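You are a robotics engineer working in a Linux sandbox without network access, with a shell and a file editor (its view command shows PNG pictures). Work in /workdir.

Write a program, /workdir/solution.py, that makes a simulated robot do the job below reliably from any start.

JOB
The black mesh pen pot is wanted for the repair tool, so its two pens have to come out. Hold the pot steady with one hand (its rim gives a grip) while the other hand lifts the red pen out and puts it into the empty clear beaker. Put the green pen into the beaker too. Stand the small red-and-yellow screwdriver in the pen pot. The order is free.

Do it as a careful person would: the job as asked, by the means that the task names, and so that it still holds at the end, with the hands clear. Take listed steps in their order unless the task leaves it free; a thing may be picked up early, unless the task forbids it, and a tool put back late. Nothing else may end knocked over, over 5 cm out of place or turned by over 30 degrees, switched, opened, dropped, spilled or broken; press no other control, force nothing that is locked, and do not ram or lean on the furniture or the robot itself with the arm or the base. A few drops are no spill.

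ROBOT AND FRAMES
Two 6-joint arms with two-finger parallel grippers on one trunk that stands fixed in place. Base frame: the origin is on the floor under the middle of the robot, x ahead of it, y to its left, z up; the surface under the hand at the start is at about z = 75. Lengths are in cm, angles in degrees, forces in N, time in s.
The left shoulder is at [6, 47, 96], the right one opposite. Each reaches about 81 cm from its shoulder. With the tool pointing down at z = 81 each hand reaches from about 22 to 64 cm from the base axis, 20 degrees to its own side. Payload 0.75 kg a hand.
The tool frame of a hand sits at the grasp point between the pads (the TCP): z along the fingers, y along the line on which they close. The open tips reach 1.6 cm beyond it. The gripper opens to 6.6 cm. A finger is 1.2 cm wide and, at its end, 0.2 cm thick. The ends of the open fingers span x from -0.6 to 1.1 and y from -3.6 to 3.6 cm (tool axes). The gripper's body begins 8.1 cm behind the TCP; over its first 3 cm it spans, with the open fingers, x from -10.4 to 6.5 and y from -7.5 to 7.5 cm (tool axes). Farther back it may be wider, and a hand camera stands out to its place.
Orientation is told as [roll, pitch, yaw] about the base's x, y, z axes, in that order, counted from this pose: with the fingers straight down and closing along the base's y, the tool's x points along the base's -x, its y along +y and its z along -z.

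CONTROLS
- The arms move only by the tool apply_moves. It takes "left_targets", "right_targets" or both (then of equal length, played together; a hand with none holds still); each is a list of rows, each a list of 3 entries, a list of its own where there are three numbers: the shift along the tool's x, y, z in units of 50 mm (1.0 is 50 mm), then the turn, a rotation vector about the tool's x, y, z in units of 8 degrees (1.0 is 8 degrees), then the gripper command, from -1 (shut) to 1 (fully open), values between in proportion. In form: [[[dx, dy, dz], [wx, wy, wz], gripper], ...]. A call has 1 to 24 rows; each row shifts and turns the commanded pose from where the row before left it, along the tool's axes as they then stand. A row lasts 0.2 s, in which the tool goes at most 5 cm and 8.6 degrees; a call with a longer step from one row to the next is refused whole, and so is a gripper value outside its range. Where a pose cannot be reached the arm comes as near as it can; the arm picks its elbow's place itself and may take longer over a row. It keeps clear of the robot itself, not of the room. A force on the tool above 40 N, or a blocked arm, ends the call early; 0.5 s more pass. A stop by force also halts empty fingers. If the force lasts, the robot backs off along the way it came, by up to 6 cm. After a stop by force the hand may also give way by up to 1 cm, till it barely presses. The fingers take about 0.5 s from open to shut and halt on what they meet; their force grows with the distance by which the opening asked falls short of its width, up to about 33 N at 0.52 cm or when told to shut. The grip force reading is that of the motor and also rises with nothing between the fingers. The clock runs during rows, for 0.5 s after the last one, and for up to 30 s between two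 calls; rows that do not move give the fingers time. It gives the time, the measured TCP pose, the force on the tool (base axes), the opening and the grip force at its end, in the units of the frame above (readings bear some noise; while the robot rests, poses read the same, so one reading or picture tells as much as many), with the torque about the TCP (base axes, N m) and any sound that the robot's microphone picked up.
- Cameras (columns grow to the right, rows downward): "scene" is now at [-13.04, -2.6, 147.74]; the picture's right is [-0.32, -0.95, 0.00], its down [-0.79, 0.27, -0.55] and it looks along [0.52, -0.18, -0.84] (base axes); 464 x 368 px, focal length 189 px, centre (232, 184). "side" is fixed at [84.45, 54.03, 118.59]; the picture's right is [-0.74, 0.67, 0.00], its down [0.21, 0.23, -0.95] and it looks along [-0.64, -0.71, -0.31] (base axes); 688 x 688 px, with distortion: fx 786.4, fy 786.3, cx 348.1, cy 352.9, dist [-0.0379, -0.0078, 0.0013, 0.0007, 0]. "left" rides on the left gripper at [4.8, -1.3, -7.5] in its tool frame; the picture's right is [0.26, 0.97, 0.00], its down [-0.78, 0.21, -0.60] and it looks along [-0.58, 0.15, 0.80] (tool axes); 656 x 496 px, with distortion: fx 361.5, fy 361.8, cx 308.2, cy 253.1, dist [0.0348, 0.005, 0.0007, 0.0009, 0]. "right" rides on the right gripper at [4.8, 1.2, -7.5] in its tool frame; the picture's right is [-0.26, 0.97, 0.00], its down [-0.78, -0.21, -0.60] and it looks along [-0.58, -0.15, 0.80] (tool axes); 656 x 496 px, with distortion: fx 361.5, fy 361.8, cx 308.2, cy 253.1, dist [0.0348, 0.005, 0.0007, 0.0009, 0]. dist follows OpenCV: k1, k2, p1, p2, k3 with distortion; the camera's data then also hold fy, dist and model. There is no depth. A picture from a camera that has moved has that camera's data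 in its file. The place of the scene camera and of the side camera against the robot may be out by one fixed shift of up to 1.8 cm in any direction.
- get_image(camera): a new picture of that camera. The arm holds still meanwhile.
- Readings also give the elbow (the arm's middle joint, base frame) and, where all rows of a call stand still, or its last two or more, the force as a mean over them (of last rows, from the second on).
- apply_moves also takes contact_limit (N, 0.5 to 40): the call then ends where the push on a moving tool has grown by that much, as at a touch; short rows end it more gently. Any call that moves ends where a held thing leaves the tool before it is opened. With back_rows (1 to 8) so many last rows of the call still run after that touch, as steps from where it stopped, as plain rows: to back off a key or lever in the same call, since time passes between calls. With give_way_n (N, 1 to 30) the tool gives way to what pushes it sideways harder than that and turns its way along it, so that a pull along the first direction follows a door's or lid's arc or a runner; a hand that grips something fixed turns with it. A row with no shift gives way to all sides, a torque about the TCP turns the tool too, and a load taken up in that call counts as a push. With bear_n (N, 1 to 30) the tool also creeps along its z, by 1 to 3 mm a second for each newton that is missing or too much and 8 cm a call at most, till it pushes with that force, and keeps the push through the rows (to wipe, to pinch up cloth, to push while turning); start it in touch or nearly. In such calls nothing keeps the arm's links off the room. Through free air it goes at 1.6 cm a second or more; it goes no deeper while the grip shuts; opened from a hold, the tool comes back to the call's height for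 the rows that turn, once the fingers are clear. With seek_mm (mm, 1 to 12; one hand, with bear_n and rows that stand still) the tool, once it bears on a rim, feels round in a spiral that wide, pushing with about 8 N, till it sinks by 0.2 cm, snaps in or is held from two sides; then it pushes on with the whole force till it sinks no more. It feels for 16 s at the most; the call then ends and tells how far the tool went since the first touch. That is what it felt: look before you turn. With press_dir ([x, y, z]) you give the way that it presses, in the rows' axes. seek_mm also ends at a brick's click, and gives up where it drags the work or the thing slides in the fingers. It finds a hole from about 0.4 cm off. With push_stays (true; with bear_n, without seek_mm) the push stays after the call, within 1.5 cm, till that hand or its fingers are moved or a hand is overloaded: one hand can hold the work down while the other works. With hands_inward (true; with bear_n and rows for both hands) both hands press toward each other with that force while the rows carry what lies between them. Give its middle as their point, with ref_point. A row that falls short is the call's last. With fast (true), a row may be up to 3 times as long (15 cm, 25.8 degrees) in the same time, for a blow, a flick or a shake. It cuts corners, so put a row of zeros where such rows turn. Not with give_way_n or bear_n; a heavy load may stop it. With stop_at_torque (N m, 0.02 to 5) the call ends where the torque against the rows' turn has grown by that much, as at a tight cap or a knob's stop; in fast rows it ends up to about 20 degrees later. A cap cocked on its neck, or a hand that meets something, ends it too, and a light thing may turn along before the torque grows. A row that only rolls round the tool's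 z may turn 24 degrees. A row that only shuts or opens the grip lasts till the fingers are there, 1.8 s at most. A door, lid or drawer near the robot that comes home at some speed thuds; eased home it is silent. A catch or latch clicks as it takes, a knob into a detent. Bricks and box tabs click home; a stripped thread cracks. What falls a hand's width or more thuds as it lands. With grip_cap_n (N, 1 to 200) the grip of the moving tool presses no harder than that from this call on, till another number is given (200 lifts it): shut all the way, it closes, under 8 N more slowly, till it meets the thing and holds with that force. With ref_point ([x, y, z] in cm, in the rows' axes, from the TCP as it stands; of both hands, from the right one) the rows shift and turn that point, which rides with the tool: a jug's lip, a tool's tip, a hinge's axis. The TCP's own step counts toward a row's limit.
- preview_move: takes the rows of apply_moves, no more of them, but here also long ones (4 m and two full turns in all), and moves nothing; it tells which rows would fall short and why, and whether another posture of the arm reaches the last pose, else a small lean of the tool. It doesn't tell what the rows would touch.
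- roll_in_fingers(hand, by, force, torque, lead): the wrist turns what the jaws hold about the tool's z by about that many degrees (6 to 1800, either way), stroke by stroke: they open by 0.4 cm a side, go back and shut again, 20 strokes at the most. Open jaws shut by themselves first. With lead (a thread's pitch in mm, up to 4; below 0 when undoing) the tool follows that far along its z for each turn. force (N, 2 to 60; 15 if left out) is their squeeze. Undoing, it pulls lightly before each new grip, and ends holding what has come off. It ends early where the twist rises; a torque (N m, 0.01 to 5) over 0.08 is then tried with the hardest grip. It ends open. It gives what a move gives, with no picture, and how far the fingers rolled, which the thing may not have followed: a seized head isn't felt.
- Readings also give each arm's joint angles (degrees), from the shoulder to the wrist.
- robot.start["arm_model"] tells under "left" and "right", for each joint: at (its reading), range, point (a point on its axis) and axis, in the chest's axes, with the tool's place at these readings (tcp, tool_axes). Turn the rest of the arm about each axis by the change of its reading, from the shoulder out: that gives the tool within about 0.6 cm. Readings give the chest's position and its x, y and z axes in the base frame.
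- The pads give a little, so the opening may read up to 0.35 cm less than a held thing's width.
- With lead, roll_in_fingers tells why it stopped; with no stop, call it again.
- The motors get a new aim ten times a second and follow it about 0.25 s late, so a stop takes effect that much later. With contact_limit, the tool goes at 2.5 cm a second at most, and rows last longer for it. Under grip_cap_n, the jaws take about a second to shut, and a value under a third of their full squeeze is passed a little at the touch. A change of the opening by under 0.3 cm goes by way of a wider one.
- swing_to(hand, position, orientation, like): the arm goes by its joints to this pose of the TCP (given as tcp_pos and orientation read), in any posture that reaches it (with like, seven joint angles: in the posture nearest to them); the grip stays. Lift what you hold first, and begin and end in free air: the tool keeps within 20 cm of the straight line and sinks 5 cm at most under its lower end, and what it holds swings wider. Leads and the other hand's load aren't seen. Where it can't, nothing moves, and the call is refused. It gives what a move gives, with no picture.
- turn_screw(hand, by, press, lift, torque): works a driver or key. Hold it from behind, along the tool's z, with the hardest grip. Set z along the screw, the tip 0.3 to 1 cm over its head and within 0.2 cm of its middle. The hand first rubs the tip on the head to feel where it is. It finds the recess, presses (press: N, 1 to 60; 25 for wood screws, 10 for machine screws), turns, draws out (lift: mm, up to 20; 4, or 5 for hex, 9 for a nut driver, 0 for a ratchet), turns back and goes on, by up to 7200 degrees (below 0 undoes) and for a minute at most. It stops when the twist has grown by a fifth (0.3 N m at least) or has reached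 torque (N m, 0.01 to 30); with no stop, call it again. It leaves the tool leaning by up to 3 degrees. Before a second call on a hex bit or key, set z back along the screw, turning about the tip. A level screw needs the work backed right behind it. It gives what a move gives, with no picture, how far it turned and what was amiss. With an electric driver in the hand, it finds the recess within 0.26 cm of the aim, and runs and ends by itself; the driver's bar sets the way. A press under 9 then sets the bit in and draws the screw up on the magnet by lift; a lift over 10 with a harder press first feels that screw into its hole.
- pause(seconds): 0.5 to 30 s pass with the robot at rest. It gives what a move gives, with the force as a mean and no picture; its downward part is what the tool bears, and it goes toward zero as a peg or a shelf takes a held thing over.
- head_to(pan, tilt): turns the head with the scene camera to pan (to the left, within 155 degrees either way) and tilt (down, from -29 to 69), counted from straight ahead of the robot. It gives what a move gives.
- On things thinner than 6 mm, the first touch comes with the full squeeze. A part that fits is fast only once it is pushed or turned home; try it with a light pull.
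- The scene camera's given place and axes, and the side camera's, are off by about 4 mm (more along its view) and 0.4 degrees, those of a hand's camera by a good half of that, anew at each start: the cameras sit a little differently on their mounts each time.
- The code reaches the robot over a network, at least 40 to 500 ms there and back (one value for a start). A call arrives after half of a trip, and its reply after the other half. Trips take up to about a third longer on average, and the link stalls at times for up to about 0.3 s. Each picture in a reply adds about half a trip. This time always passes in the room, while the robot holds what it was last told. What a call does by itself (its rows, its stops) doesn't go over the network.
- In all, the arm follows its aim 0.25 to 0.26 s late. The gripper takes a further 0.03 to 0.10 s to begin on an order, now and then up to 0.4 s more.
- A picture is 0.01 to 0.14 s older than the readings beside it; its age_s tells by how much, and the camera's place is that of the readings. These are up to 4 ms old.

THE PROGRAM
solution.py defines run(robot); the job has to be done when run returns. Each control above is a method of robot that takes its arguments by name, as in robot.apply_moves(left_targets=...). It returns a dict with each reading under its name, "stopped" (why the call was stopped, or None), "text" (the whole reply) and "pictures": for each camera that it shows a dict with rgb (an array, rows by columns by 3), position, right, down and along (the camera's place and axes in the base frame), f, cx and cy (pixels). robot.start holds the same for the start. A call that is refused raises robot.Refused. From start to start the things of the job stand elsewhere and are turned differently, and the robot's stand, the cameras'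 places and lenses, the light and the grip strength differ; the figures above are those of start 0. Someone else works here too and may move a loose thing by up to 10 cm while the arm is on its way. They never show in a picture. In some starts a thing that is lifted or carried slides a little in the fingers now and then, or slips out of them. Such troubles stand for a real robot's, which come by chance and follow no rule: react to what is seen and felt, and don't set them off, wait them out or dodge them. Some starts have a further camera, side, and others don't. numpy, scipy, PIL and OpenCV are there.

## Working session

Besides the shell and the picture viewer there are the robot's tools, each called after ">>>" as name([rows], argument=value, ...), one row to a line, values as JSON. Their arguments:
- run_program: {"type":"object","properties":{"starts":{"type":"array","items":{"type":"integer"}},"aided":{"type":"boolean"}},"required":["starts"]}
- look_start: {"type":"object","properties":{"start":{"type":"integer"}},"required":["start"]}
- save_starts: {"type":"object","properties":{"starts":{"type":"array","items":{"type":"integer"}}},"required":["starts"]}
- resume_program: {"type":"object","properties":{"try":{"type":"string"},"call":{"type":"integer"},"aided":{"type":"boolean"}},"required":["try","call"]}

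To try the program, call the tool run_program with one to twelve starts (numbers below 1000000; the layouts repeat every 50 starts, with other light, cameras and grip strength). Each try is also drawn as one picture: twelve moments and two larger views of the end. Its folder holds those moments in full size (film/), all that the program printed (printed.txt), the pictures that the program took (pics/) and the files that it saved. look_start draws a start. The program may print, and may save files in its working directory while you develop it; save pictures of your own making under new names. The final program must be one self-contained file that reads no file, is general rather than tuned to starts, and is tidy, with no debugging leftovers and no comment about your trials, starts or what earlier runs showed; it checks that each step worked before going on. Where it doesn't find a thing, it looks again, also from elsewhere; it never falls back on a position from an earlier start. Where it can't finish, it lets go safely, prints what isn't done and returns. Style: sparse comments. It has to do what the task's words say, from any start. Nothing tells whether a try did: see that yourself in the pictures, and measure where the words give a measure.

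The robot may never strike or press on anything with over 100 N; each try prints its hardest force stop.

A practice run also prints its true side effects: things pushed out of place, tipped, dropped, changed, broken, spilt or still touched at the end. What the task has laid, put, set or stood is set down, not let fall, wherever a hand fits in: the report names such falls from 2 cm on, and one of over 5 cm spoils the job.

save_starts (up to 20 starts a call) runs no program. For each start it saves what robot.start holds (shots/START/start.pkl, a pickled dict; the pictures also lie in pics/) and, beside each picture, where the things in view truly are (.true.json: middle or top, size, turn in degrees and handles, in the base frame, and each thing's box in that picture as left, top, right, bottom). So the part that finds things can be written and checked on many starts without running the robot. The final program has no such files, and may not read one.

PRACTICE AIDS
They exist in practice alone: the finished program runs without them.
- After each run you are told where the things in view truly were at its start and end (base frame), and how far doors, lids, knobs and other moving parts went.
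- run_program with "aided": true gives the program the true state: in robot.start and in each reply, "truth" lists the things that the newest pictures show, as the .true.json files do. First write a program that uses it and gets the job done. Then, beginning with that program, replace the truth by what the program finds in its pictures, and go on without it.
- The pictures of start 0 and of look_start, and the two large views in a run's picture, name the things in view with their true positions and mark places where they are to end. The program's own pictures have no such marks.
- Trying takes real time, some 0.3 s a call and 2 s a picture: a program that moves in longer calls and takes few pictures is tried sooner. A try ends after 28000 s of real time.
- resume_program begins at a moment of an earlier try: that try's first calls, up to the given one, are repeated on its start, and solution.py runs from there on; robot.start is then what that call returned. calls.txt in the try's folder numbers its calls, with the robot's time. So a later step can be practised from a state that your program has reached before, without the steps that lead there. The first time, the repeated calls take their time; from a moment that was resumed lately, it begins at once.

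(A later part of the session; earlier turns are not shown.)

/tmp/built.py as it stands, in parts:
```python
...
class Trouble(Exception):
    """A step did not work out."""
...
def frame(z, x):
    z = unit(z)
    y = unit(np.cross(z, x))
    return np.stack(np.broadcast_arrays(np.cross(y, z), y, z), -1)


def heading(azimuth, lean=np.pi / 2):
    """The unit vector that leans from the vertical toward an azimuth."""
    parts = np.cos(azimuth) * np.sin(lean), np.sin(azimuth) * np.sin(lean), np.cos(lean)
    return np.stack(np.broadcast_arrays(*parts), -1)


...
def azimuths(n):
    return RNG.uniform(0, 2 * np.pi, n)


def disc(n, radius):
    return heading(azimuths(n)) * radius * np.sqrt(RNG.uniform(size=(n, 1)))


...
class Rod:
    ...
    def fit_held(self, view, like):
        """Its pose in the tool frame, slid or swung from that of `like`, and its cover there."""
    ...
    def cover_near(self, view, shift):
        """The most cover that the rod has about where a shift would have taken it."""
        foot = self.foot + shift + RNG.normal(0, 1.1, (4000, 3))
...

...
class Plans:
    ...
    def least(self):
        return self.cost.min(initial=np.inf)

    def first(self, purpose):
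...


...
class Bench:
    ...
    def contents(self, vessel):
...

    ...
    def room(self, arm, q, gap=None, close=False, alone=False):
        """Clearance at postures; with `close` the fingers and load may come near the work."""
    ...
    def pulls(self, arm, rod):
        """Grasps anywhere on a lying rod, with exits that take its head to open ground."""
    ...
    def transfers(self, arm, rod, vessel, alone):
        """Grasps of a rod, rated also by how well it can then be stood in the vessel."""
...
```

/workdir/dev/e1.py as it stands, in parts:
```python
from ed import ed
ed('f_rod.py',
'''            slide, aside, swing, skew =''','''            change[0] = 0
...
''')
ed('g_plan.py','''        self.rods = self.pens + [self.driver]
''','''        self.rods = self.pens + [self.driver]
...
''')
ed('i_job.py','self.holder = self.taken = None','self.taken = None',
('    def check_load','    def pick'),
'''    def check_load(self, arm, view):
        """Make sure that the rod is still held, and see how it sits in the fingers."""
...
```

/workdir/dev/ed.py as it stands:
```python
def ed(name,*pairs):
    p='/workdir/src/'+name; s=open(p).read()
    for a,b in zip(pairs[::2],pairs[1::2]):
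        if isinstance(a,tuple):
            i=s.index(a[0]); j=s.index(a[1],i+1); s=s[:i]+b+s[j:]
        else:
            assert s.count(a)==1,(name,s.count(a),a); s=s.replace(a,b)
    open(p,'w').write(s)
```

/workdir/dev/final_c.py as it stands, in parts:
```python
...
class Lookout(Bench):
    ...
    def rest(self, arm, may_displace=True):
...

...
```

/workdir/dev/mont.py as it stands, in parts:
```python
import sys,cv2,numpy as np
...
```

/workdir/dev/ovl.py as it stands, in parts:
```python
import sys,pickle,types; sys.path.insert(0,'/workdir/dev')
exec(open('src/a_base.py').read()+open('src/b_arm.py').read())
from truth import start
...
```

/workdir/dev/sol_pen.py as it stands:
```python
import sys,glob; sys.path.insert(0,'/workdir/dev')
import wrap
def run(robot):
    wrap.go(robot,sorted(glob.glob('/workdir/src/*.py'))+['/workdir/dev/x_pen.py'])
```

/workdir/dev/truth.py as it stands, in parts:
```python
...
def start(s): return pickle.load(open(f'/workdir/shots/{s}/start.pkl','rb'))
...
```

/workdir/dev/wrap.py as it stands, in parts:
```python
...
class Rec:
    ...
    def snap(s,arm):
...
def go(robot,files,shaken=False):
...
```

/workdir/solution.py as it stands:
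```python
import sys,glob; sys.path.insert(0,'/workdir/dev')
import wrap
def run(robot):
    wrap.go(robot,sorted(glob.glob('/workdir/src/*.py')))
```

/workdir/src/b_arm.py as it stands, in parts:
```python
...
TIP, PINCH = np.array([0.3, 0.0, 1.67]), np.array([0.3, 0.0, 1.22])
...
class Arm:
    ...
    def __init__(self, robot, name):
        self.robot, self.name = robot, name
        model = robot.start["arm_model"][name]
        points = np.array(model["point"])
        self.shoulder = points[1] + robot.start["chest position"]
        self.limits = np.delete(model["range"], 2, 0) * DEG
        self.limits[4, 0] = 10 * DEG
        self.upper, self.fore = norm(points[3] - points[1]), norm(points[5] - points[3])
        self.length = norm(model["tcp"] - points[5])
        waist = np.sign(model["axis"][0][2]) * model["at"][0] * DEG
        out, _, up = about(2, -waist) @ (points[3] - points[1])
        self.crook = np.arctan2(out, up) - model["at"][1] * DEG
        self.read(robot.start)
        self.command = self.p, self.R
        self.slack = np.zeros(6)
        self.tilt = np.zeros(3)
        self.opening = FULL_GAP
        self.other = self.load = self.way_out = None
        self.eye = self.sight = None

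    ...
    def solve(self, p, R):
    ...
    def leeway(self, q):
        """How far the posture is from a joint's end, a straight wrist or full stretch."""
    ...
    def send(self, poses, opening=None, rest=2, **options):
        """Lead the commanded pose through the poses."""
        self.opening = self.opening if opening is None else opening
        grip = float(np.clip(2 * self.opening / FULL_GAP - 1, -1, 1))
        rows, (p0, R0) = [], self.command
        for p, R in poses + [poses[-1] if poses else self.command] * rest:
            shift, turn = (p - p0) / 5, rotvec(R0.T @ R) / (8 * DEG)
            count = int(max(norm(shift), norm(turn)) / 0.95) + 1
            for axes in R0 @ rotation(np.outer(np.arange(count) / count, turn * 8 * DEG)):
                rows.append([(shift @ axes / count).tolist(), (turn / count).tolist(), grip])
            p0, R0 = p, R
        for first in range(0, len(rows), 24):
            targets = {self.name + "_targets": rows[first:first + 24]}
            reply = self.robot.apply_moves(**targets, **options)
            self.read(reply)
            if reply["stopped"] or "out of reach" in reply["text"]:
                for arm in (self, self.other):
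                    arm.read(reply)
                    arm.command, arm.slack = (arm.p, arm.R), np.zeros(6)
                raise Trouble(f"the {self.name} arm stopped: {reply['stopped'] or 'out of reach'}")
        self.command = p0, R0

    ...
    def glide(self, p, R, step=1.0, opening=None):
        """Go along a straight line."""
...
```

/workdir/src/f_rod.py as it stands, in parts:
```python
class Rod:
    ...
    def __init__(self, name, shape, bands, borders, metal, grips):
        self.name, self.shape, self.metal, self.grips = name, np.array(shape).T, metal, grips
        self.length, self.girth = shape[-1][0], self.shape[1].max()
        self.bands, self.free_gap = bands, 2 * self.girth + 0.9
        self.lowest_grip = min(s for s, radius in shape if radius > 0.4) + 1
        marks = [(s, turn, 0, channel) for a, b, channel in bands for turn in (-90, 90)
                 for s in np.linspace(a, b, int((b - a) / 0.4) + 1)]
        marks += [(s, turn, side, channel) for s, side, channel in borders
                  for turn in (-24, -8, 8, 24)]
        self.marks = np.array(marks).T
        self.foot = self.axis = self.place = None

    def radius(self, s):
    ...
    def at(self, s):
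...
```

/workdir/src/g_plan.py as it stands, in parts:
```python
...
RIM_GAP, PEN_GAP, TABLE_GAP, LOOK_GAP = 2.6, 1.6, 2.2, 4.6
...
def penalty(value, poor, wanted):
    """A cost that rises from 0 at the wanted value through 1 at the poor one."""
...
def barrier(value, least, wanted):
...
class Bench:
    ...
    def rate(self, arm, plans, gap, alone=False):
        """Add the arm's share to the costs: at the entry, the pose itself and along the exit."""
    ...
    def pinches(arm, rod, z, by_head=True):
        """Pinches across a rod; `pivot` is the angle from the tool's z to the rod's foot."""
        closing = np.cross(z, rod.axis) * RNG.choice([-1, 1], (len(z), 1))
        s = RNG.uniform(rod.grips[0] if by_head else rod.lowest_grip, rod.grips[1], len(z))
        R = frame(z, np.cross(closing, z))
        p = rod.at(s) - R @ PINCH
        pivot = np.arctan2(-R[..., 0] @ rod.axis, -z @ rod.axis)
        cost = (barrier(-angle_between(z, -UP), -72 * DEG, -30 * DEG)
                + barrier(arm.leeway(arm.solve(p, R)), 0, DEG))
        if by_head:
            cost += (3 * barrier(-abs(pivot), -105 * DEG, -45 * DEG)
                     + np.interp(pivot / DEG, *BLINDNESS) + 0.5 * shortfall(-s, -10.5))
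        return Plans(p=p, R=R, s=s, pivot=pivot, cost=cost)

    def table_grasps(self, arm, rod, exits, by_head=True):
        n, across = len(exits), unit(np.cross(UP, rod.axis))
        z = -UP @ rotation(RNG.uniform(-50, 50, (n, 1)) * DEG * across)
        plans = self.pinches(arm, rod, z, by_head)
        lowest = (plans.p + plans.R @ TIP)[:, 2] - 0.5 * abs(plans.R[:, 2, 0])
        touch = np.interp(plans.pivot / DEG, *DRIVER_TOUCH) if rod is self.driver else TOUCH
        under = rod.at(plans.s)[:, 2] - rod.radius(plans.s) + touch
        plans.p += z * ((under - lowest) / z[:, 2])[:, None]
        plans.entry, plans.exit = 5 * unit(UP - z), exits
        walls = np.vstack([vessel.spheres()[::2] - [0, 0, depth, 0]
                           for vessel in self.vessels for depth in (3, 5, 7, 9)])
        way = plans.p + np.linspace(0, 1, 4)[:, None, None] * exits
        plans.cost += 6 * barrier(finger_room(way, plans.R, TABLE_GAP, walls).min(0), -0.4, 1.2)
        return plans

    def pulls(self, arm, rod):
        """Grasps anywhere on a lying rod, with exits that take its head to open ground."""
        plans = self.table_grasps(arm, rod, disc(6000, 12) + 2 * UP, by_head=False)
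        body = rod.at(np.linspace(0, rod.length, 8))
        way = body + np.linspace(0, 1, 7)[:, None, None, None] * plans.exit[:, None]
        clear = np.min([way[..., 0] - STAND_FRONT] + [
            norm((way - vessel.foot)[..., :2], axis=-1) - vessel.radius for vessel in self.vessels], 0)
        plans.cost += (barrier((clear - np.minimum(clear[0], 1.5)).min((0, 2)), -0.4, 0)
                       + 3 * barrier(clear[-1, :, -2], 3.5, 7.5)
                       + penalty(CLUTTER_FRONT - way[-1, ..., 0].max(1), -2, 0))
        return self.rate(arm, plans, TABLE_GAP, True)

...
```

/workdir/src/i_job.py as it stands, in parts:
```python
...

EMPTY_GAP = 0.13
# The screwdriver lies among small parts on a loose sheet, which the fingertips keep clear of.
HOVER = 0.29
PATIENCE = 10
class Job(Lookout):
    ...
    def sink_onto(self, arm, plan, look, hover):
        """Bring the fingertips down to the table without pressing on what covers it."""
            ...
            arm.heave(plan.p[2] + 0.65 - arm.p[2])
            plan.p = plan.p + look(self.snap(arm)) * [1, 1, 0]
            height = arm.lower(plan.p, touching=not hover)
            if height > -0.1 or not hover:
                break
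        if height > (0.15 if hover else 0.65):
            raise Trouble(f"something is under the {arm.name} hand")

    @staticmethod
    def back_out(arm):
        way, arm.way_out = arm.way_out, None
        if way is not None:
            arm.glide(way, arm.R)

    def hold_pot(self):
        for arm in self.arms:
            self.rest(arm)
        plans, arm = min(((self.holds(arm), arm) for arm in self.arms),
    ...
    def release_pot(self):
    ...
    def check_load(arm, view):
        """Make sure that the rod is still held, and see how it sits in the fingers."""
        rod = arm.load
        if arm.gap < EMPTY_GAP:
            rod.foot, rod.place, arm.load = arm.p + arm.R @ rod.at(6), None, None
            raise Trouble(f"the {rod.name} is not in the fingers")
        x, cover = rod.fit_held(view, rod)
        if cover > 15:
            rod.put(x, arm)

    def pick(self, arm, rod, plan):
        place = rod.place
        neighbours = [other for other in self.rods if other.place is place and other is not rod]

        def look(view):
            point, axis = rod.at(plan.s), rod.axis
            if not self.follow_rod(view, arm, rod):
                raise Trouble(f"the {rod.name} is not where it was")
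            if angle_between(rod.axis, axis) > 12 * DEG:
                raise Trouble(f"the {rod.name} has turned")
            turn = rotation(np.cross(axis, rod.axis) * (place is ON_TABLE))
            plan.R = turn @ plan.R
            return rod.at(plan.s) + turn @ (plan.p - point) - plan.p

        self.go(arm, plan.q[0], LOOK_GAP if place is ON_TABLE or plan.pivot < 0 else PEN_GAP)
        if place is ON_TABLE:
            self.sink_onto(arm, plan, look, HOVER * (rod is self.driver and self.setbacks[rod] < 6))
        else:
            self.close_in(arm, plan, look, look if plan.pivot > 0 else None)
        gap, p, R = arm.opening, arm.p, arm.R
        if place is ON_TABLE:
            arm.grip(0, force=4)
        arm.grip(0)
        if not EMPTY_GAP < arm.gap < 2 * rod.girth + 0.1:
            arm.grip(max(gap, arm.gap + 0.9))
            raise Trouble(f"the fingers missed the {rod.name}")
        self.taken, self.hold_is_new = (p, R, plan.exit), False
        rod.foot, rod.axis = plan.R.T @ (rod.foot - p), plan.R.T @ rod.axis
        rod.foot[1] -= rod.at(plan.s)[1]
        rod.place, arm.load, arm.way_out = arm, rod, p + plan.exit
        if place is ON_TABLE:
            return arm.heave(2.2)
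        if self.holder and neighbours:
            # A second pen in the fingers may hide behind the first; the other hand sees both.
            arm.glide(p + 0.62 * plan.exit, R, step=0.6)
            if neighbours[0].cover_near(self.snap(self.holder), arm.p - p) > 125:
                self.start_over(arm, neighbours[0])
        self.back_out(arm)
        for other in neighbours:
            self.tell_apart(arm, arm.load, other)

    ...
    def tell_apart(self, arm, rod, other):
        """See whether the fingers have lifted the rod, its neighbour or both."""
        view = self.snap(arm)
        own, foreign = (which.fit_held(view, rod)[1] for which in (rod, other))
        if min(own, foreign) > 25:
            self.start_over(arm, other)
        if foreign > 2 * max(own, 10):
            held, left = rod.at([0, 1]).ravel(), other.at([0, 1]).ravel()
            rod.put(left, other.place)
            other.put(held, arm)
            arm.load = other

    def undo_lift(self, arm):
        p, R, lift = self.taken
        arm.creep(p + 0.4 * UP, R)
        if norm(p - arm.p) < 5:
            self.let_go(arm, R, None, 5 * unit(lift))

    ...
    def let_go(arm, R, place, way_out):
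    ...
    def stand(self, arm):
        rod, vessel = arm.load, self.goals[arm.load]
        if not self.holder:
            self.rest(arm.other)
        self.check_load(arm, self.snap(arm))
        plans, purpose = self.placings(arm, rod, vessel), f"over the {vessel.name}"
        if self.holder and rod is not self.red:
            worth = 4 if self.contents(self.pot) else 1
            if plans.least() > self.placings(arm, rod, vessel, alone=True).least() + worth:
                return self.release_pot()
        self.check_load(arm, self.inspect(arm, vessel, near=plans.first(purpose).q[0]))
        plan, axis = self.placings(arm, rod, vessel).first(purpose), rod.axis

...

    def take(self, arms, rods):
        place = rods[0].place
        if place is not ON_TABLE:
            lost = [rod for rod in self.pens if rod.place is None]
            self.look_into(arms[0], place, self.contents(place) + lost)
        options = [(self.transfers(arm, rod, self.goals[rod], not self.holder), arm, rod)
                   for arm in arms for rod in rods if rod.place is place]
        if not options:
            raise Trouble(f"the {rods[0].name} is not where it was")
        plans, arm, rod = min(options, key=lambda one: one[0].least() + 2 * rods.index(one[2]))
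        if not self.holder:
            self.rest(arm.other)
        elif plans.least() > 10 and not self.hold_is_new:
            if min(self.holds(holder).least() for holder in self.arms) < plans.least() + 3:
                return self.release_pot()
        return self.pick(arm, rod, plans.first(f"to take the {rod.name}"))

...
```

```bash
cd /workdir/dev; python - <<'E'
from ed import ed
ed('f_rod.py',"""        self.lowest_grip = min(s for s, radius in shape if radius > 0.4) + 1
""","")
ed('g_plan.py',"rod.lowest_grip","1","- rod.radius(plans.s) + touch","- np.maximum(rod.radius(plans.s), 0.45) + touch",
("        body = rod.at(np.linspace(0, rod.length, 8))","        return self.rate(arm, plans, TABLE_GAP, True)"),
'''        # The last two points are where the hand needs room to take the rod by its head.
        points = rod.at(np.r_[np.linspace(0, rod.length, 8), 9, 14])
        way = points + np.linspace(0, 1, 7)[:, None, None, None] * plans.exit[:, None]
        clear = way[..., 0] - STAND_FRONT
        for vessel in self.vessels:
            clear = np.minimum(clear, norm((way - vessel.foot)[..., :2], axis=-1) - vessel.radius)
        plans.cost += (barrier((clear - np.minimum(clear[0], 1.5))[..., :8].min((0, 2)), -0.4, 0)
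                       + 6 * barrier(clear[-1, :, 8:].min(1), 3, 10)
                       + 3 * penalty(CLUTTER_FRONT - way[-1, :, :8, 0].max(1), -2, 1))
''',"disc(6000, 12)","disc(6000, 16)")
E
python tpull.py; cd ../runs; for d in 0[3-6]*_start*; do [ -f $d/trace.txt ] && grep -B3 "sink_onto" $d/trace.txt | grep "pen q" | tail -1 | sed "s/^/$d /"; done
```

```text
0 red [28.  2.] az95 hd 3.0 n inf pull 5.0 after 5.6 s 1.3 pv 132 [ 5. -9.] 1.3s
0 red [30. 15.] az-13 hd 1.0 n inf pull 0.7 after 1.6 s 4.1 pv 96 [-0. 13.] 1.4s
0 scr [31. -4.] az-147 hd 1.7 n inf pull 2.4 after 6.2 s 3.6 pv 96 [ 1. -6.] 1.1s
2 red [26.  8.] az-68 hd 2.1 n inf pull 11.7 after inf s 4.3 pv 97 [-3. -0.] 1.1s
2 red [ 22. -10.] az113 hd 3.0 n inf pull 2.3 after 4.2 s 2.0 pv -121 [  4. -14.] 1.0s
4 scr [ 20. -11.] az-72 hd 5.9 n inf pull inf after nan 1.2s
4 scr [ 23. -13.] az95 hd 1.5 n inf pull 4.0 after 2.9 s 4.5 pv 93 [  5. -14.] 1.4s
6 red [30.  2.] az-161 hd 1.5 n inf pull 3.3 after inf s 3.0 pv 109 [ 1. -5.] 1.1s
8 red [24.  2.] az-31 hd 1.8 n inf pull inf after nan 1.1s
10 red [22.  8.] az94 hd 0.7 n inf pull inf after nan 0.9s
10 red [25.  5.] az152 hd 2.8 n inf pull inf after nan 0.9s
10 scr [27.  1.] az-160 hd 1.2 n inf pull 7.4 after inf s 2.6 pv 117 [3. 3.] 1.2s
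12 red [ 27. -18.] az151 hd 3.8 n inf pull 0.8 after 2.8 s 6.0 pv 111 [ 4. -8.] 1.2s
14 red [ 20. -15.] az-101 hd 4.8 n inf pull inf after nan 1.0s
16 scr [ 26. -19.] az57 hd 1.7 n inf pull 1.3 after 2.3 s 4.4 pv 93 [ 6. -7.] 1.3s
18 scr [ 21. -12.] az-80 hd 5.0 n inf pull inf after nan 1.1s
18 scr [ 28. -13.] az-164 hd 2.1 n inf pull 4.0 after 4.6 s 1.6 pv 117 [ 5. -6.] 1.1s
20 red [20.  2.] az101 hd 1.2 n inf pull inf after nan 0.8s
20 scr [ 20. -28.] az-74 hd 11.6 n inf pull inf after nan 1.1s
22 scr [27. -2.] az-33 hd 1.8 n inf pull 1.1 after 1.7 s 5.6 pv 101 [ -1. -13.] 1.2s
24 scr [27. -1.] az-52 hd 2.7 n inf pull inf after nan 1.1s
26 red [23. -8.] az-112 hd 6.7 n inf pull 1.1 after 2.4 s 1.4 pv -94 [ 5. 15.] 1.3s
30 scr [19. -4.] az-83 hd 3.6 n inf pull inf after nan 1.2s
30 scr [20. -1.] az81 hd 3.9 n inf pull inf after nan 0.9s
32 scr [20. -3.] az-88 hd 12.5 n inf pull inf after nan 1.3s
34 red [20.  5.] az109 hd 4.3 n inf pull inf after nan 1.1s
34 scr [18. -2.] az-91 hd 5.8 n inf pull inf after nan 1.0s
36 red [20.  1.] az-75 hd 8.3 n inf pull inf after nan 1.0s
36 red [22. -5.] az-120 hd 4.8 n inf pull 4.5 after 3.4 s 2.9 pv -82 [11.  5.] 1.1s
36 scr [ 26. -27.] az169 hd 5.8 n inf pull 1.5 after 3.4 s 4.3 pv -101 [  6. -10.] 1.4s
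36 scr [ 28. -21.] az-137 hd 3.7 n inf pull 1.7 after 3.4 s 1.2 pv -117 [  4. -13.] 1.3s
38 red [19. 30.] az-89 hd 9.4 n inf pull inf after nan 0.9s
(array([52,  9,  6,  1,  0,  0, 32]), array([  0,   5,   8,  11,  14,  20,  98, 100]))
066_start384 120     red pen q 0.96 [46.52 31.62 74.52] [-1.    0.    0.04]
```

```bash
cd /workdir/runs; f(){ echo "== $1"; awk -v a=$2 -v b=$3 '$1>=a && $1<=b' 066_start$1/trace.txt | grep -v "track\|pen pot  q\|beaker  q\|heave" | cut -c1-130; }; f 384 83 120; f 350 119 140 | grep -v glide; f 362 90 105 | grep -v glide; f 354 123 156 | grep -v glide
```

```text
== 384
83       glide left [30.73 -2.65 85.83] err [-0.02  0.01  0.  ] F [-0.5, 2.2, 5.9] gap 1.61
84       grip left 0 gap 0.73 32.9
85       glide left [33.73 -2.19 97.71] err [-0.26  0.14 -0.23] F [-1.9, 0.5, -8.5] gap 0.03
85 stand left
86 PRINT Setback: the red pen is not in the fingers.
86 release_pot
87       grip right 2.6 gap 2.62 0.1
88       glide right [23.75 -5.25 88.72] err [-0.17 -0.14 -0.01] F [6.7, 13.1, -7.6] gap 2.62
88 find_rod  red pen
90 look_into right pen pot 
92     red pen q 0.0 [27.88 -0.64 75.46] [-0.07  0.09  0.99]
94     red pen q 0.0 [27.83 -0.75 75.53] [0.13 0.09 0.99]
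96     red pen q 0.01 [30.69 -4.27 75.44] [-0.    0.16  0.99]
97 look_into left beaker 
98   [call 98 apply_moves None ['heard: thud'] ]
99     red pen q 0.01 [25.66  4.81 74.87] [-0.15  0.07  0.99]
101     red pen q 0.04 [23.13  6.43 74.64] [ 0.23 -0.14  0.96]
104     red pen q 0.1 [26.87  4.5  75.12] [-0.15 -0.01  0.99]
107     red pen q 0.22 [46.99 -9.99 75.45] [ 0.89  0.45 -0.01]
109     red pen q 0.29 [ 58.94 -14.52  75.52] [-1.   -0.09 -0.  ]
112     red pen q 0.04 [51.9  -6.74 75.31] [-0.82  0.57  0.01]
115     red pen q 0.37 [ 63.08 -28.63  75.6 ] [-0.03  1.   -0.01]
118     red pen q 0.92 [47.17 31.76 74.93] [-1.   -0.01  0.02]
120     red pen q 0.96 [46.52 31.62 74.52] [-1.    0.    0.04]
120 pick left red pen cost 4.1 s 9.3 pivot 82
== 350
120       grip left 0 gap 0.63 33.0
121   [call 121 apply_moves stopped in row 12 (left hand): the held thing left the tool; the commanded pose is now the measured on
121 PRINT Setback: the left arm stopped: stopped in row 12 (left hand): the held thing left the tool; the commanded pose is now th
121 stand left
122 PRINT Setback: the green pen is not in the fingers.
122 release_pot
123       grip right 2.6 gap 2.64 0.0
124 find_rod  green pen
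126 look_into right pen pot 
128     green pen q 0.61 [21.9  -0.71 75.57] [-0.19  0.09  0.98]
128 hold_pot
132 close_in right cost 2.1 
== 362
90   [call 90 apply_moves stopped in row 15 (left hand): the held thing left the tool; the commanded pose is now the measured one 
90 PRINT Setback: the left arm stopped: stopped in row 15 (left hand): the held thing left the tool; the commanded pose is now the
90 stand left
91 PRINT Setback: the green pen is not in the fingers.
91 release_pot
92       grip right 2.6 gap 2.64 0.0
93 find_rod  green pen
95 look_into right pen pot 
97     green pen q 0.78 [ 28.89 -10.68  76.21] [-0.4   0.36  0.84]
97 hold_pot
101 close_in right cost 3.2 
== 354
123       grip right 0 gap 0.78 24.0
124   [call 124 apply_moves stopped in row 10 (right hand): the held thing left the tool; the commanded pose is now the measured o
124 PRINT Setback: the right arm stopped: stopped in row 10 (right hand): the held thing left the tool; the commanded pose is now 
124 stand right
125 PRINT Setback: the red pen is not in the fingers.
125 release_pot
126       grip left 2.6 gap 2.58 0.1
127 find_rod  red pen
129 look_into right pen pot 
131     red pen q 0.29 [26.46 -6.89 75.85] [ 0.02 -0.23  0.97]
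133     red pen q 0.81 [26.39 -7.25 75.74] [-0.01 -0.23  0.97]
133 hold_pot
137 close_in right cost 10.0 
145       grip right 0 gap 0.61 18.9
145 look_into left pen pot 
148     red pen q 0.74 [27.01 -6.75 75.7 ] [0.36 0.02 0.93]
150     red pen q 0.84 [27.13 -6.99 75.97] [0.35 0.   0.94]
150 PRINT Setback: no free pose to take the red pen.
150 release_pot
151       grip right 2.6 gap 2.61 0.1
152 hold_pot
```

```bash
cd /workdir/runs; ls 066_start384/ovl | tr '\n' ' '; ls 066_start368/ovl | tr '\n' ' '; python ../dev/mont.py /tmp/m.png 3 520 066_start384/ovl/068.jpg 066_start384/ovl/076.jpg 066_start384/ovl/086.jpg 066_start368/ovl/050.jpg 066_start368/ovl/052.jpg 066_start368/ovl/053.jpg
```

```text
003.jpg 005.jpg 007.jpg 010.jpg 012.jpg 014.jpg 017.jpg 019.jpg 021.jpg 031.jpg 034.jpg 036.jpg 039.jpg 047.jpg 049.jpg 050.jpg 052.jpg 054.jpg 056.jpg 059.jpg 068.jpg 070.jpg 074.jpg 076.jpg 086.jpg 092.jpg 094.jpg 096.jpg 099.jpg 101.jpg 104.jpg 107.jpg 109.jpg 112.jpg 115.jpg 118.jpg 120.jpg 123.jpg 125.jpg 127.jpg 129.jpg 132.jpg 141.jpg 143.jpg 145.jpg 147.jpg 150.jpg 152.jpg 154.jpg 156.jpg 158.jpg 161.jpg 164.jpg 172.jpg 176.jpg 178.jpg 181.jpg 183.jpg 185.jpg 187.jpg 189.jpg 193.jpg 202.jpg 204.jpg 206.jpg 211.jpg 220.jpg 003.jpg 006.jpg 008.jpg 011.jpg 013.jpg 016.jpg 019.jpg 021.jpg 031.jpg 033.jpg 035.jpg 037.jpg 042.jpg 050.jpg 052.jpg 053.jpg 055.jpg 057.jpg 059.jpg 061.jpg 064.jpg 072.jpg 074.jpg 075.jpg 077.jpg 079.jpg 081.jpg 084.jpg 093.jpg 095.jpg 097.jpg 099.jpg 110.jpg 114.jpg 116.jpg 118.jpg 122.jpg 133.jpg 136.jpg 138.jpg 141.jpg 143.jpg 145.jpg 147.jpg 152.jpg 161.jpg 163.jpg 165.jpg 170.jpg 179.jpg 
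```

View /tmp/m.png

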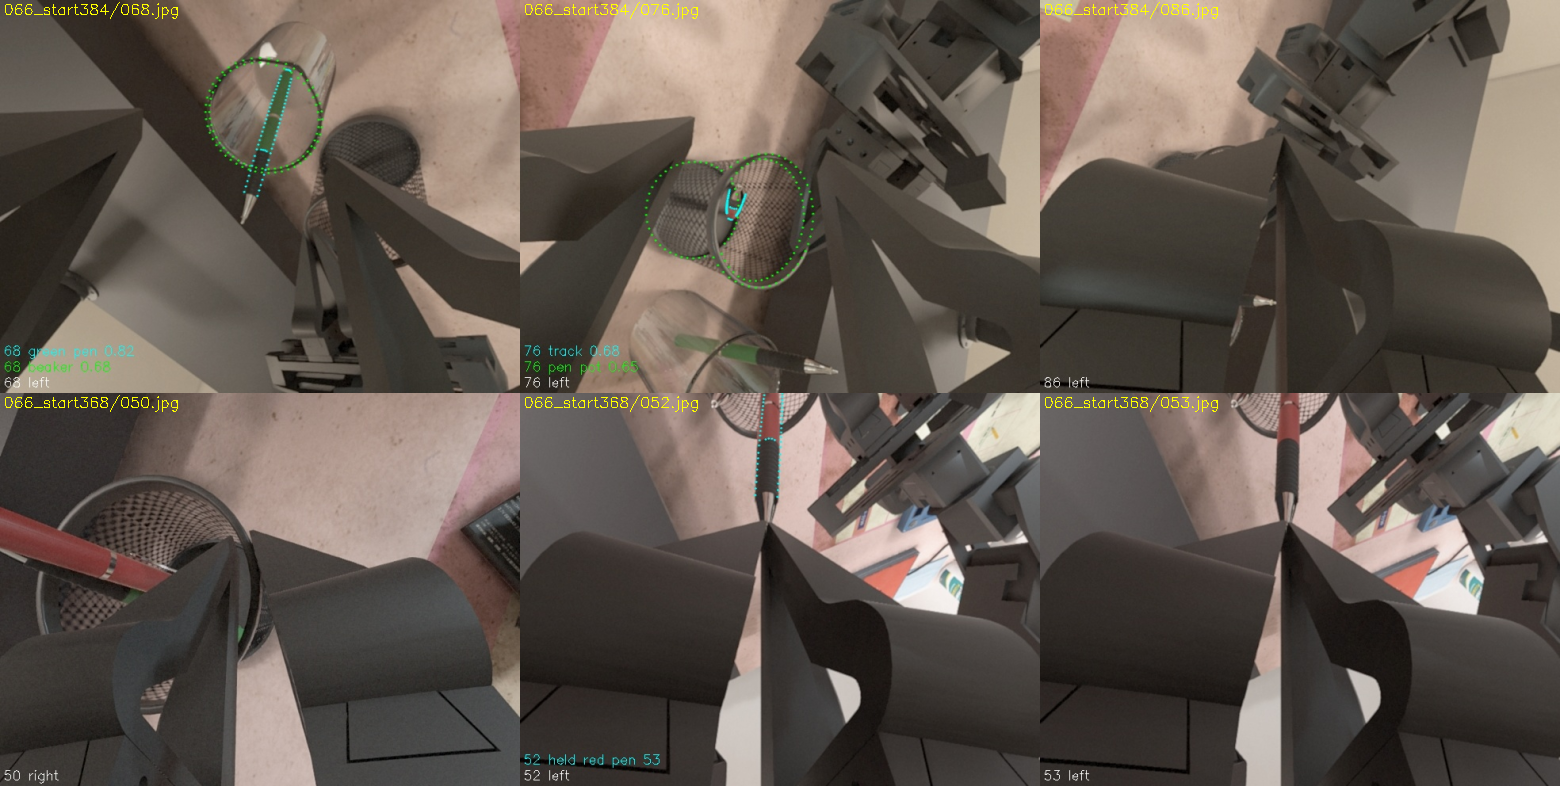

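```bash
cd /workdir/dev; python - <<'E'
from ed import ed
ed('b_arm.py',"""        self.opening = FULL_GAP
""","""        self.opening, self.dropped = FULL_GAP, False
""",
"""                for arm in (self, self.other):
""","""                self.dropped |= "left the tool" in reply["text"]
                for arm in (self, self.other):
""")
ed('i_job.py',
"EMPTY_GAP = 0.13","EMPTY_GAP, POINT_GAP = 0.13, 0.4",
"""    @staticmethod
    def check_load(arm, view):""","""    def check_load(self, arm, view):""",
"""        if arm.gap < EMPTY_GAP:
            rod.foot, rod.place, arm.load = arm.p + arm.R @ rod.at(6), None, None
            raise Trouble(f"the {rod.name} is not in the fingers")
""","""        if arm.gap < EMPTY_GAP:
            if arm.dropped or rod is self.driver:
                rod.foot, rod.place, arm.load = arm.p + arm.R @ rod.at(6), None, None
                raise Trouble(f"the {rod.name} is not in the fingers")
            # Shut fingers may still hold a pen by its point.
            rod.foot = PINCH - rod.length * rod.axis
""",
"""            self.sink_onto(arm, plan, look, HOVER * (rod is self.driver and self.setbacks[rod] < 6))
""","""            wary = rod is self.driver and plan.p[0] > CLUTTER_FRONT and self.setbacks[rod] < 5
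            self.sink_onto(arm, plan, look, HOVER * wary)
""",
"        self.taken, self.hold_is_new = (p, R, plan.exit), False\n",
"        self.taken, self.hold_is_new, arm.dropped = (p, R, plan.exit), False, False\n",
("        if self.holder and neighbours:","        if foreign > 2 * max(own, 10):"),
'''        return self.draw_out(arm, rod, self.contents(place))

    def draw_out(self, arm, rod, neighbours):
        """Lift the gripped rod out of its vessel, and make sure that it comes alone."""
        p, R, lift = self.taken
        for other in neighbours if self.holder else []:
            # A second pen in the fingers may hide behind the first; the other hand sees both.
            arm.glide(p + 0.62 * lift, R, step=0.6)
            if other.cover_near(self.snap(self.holder), arm.p - p) > 125:
                self.start_over(arm, f"the {other.name} came along")
        self.back_out(arm)
        if arm.gap < POINT_GAP:
            self.start_over(arm, f"the {rod.name} hung by its point")
        for other in neighbours:
            self.tell_apart(arm, arm.load, other)

    def start_over(self, arm, reason):
        if max(self.setbacks.values()) < PATIENCE - 3:
            self.undo_lift(arm)
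            raise Trouble(reason)

    def tell_apart(self, arm, rod, other):
        """See whether the fingers have lifted the rod, its neighbour or both."""
        view = self.snap(arm)
        own, foreign = (which.fit_held(view, rod)[1] for which in (rod, other))
        if min(own, foreign) > 25:
            self.start_over(arm, f"the {other.name} came along")
''',
"""        neighbours = [other for other in self.rods if other.place is place and other is not rod]
""","",
"if norm(p - arm.p) < 5:","if norm(p - arm.p) < 6:",
"""        if not self.holder:
            self.rest(arm.other)
        elif plans""","""        if place is ON_TABLE and not self.holder and plans.least() > 20:
            return self.pull_clear(arms, rod)
        if not self.holder:
            self.rest(arm.other)
        elif plans""",
"    def take(self, arms, rods):",
'''    def pull_clear(self, arms, rod):
        plans, arm = min(((self.pulls(arm, rod), arm) for arm in arms),
                         key=lambda option: option[0].least())
        plan = plans.first(f"to take the {rod.name}")
        self.rest(arm.other)
        self.pick(arm, rod, plan)
        p, R, lift = self.taken
        self.back_out(arm)
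        self.taken = p + lift * [1, 1, 0], R, UP
        self.undo_lift(arm)
        raise Trouble(f"the {rod.name} had to be moved to open ground first")

    def take(self, arms, rods):''')
E
cat > x_pull.py <<'E'
def run(robot):
    # drop the first pen, or the screwdriver, next to a vessel, and force a pull afterwards
    j=Job(robot); st=j.stand; rng=np.random.default_rng(int(1e4*abs(robot.start['left_tcp_pos'][2]+robot.start['right_tcp_pos'][0])))
    done=set(); force=set()
    def stand(arm):
        rod=arm.load; kind=rod is j.driver
        if kind in done: return st(arm)
        done.add(kind); j.release_pot(); j.rest(arm.other)
        n=4000; v=j.pot if kind or rng.random()<.5 else j.beaker
        az=azimuths(n); ax=-heading(az+RNG.normal(0,.6,n),100*DEG); head=v.foot+heading(az)*(v.radius+RNG.uniform(3,5.5,(n,1)))+UP*RNG.uniform(4,12,(n,1))
        R=frame(ax,RNG.normal(size=(n,3)))@frame(rod.axis,[0,1,0]).T; p=head-R@PINCH; q=arm.solve(p,R); foot=p+R@rod.foot
        c=head[:,2]+barrier(arm.leeway(q),0,.1)+barrier(j.room(arm,q),-.5,0)+barrier(38-foot[:,0],0,1)+barrier(foot[:,0],22,23)+barrier(head[:,0],24,25)
        j.go(arm,q[np.argmin(c)]); j.let_go(arm,arm.R,None,4*UP); force.add(rod); print('DROPPED',rod.name,c.min().round(1))
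    j.stand=stand; tk=j.take
    def take(arms,rods):
        if rods[0] in force and rods[0].place is ON_TABLE:
            force.discard(rods[0]); print('direct',[round(j.transfers(a,rods[0],j.goals[rods[0]],True).least(),1) for a in arms]); return j.pull_clear(arms,rods[0])
        return tk(arms,rods)
    j.take=take; j.run()
E
sed 's/x_pen/x_pull/' sol_pen.py > sol_pull.py; cp sol_pull.py ../solution.py
```

```text
(no output)
```

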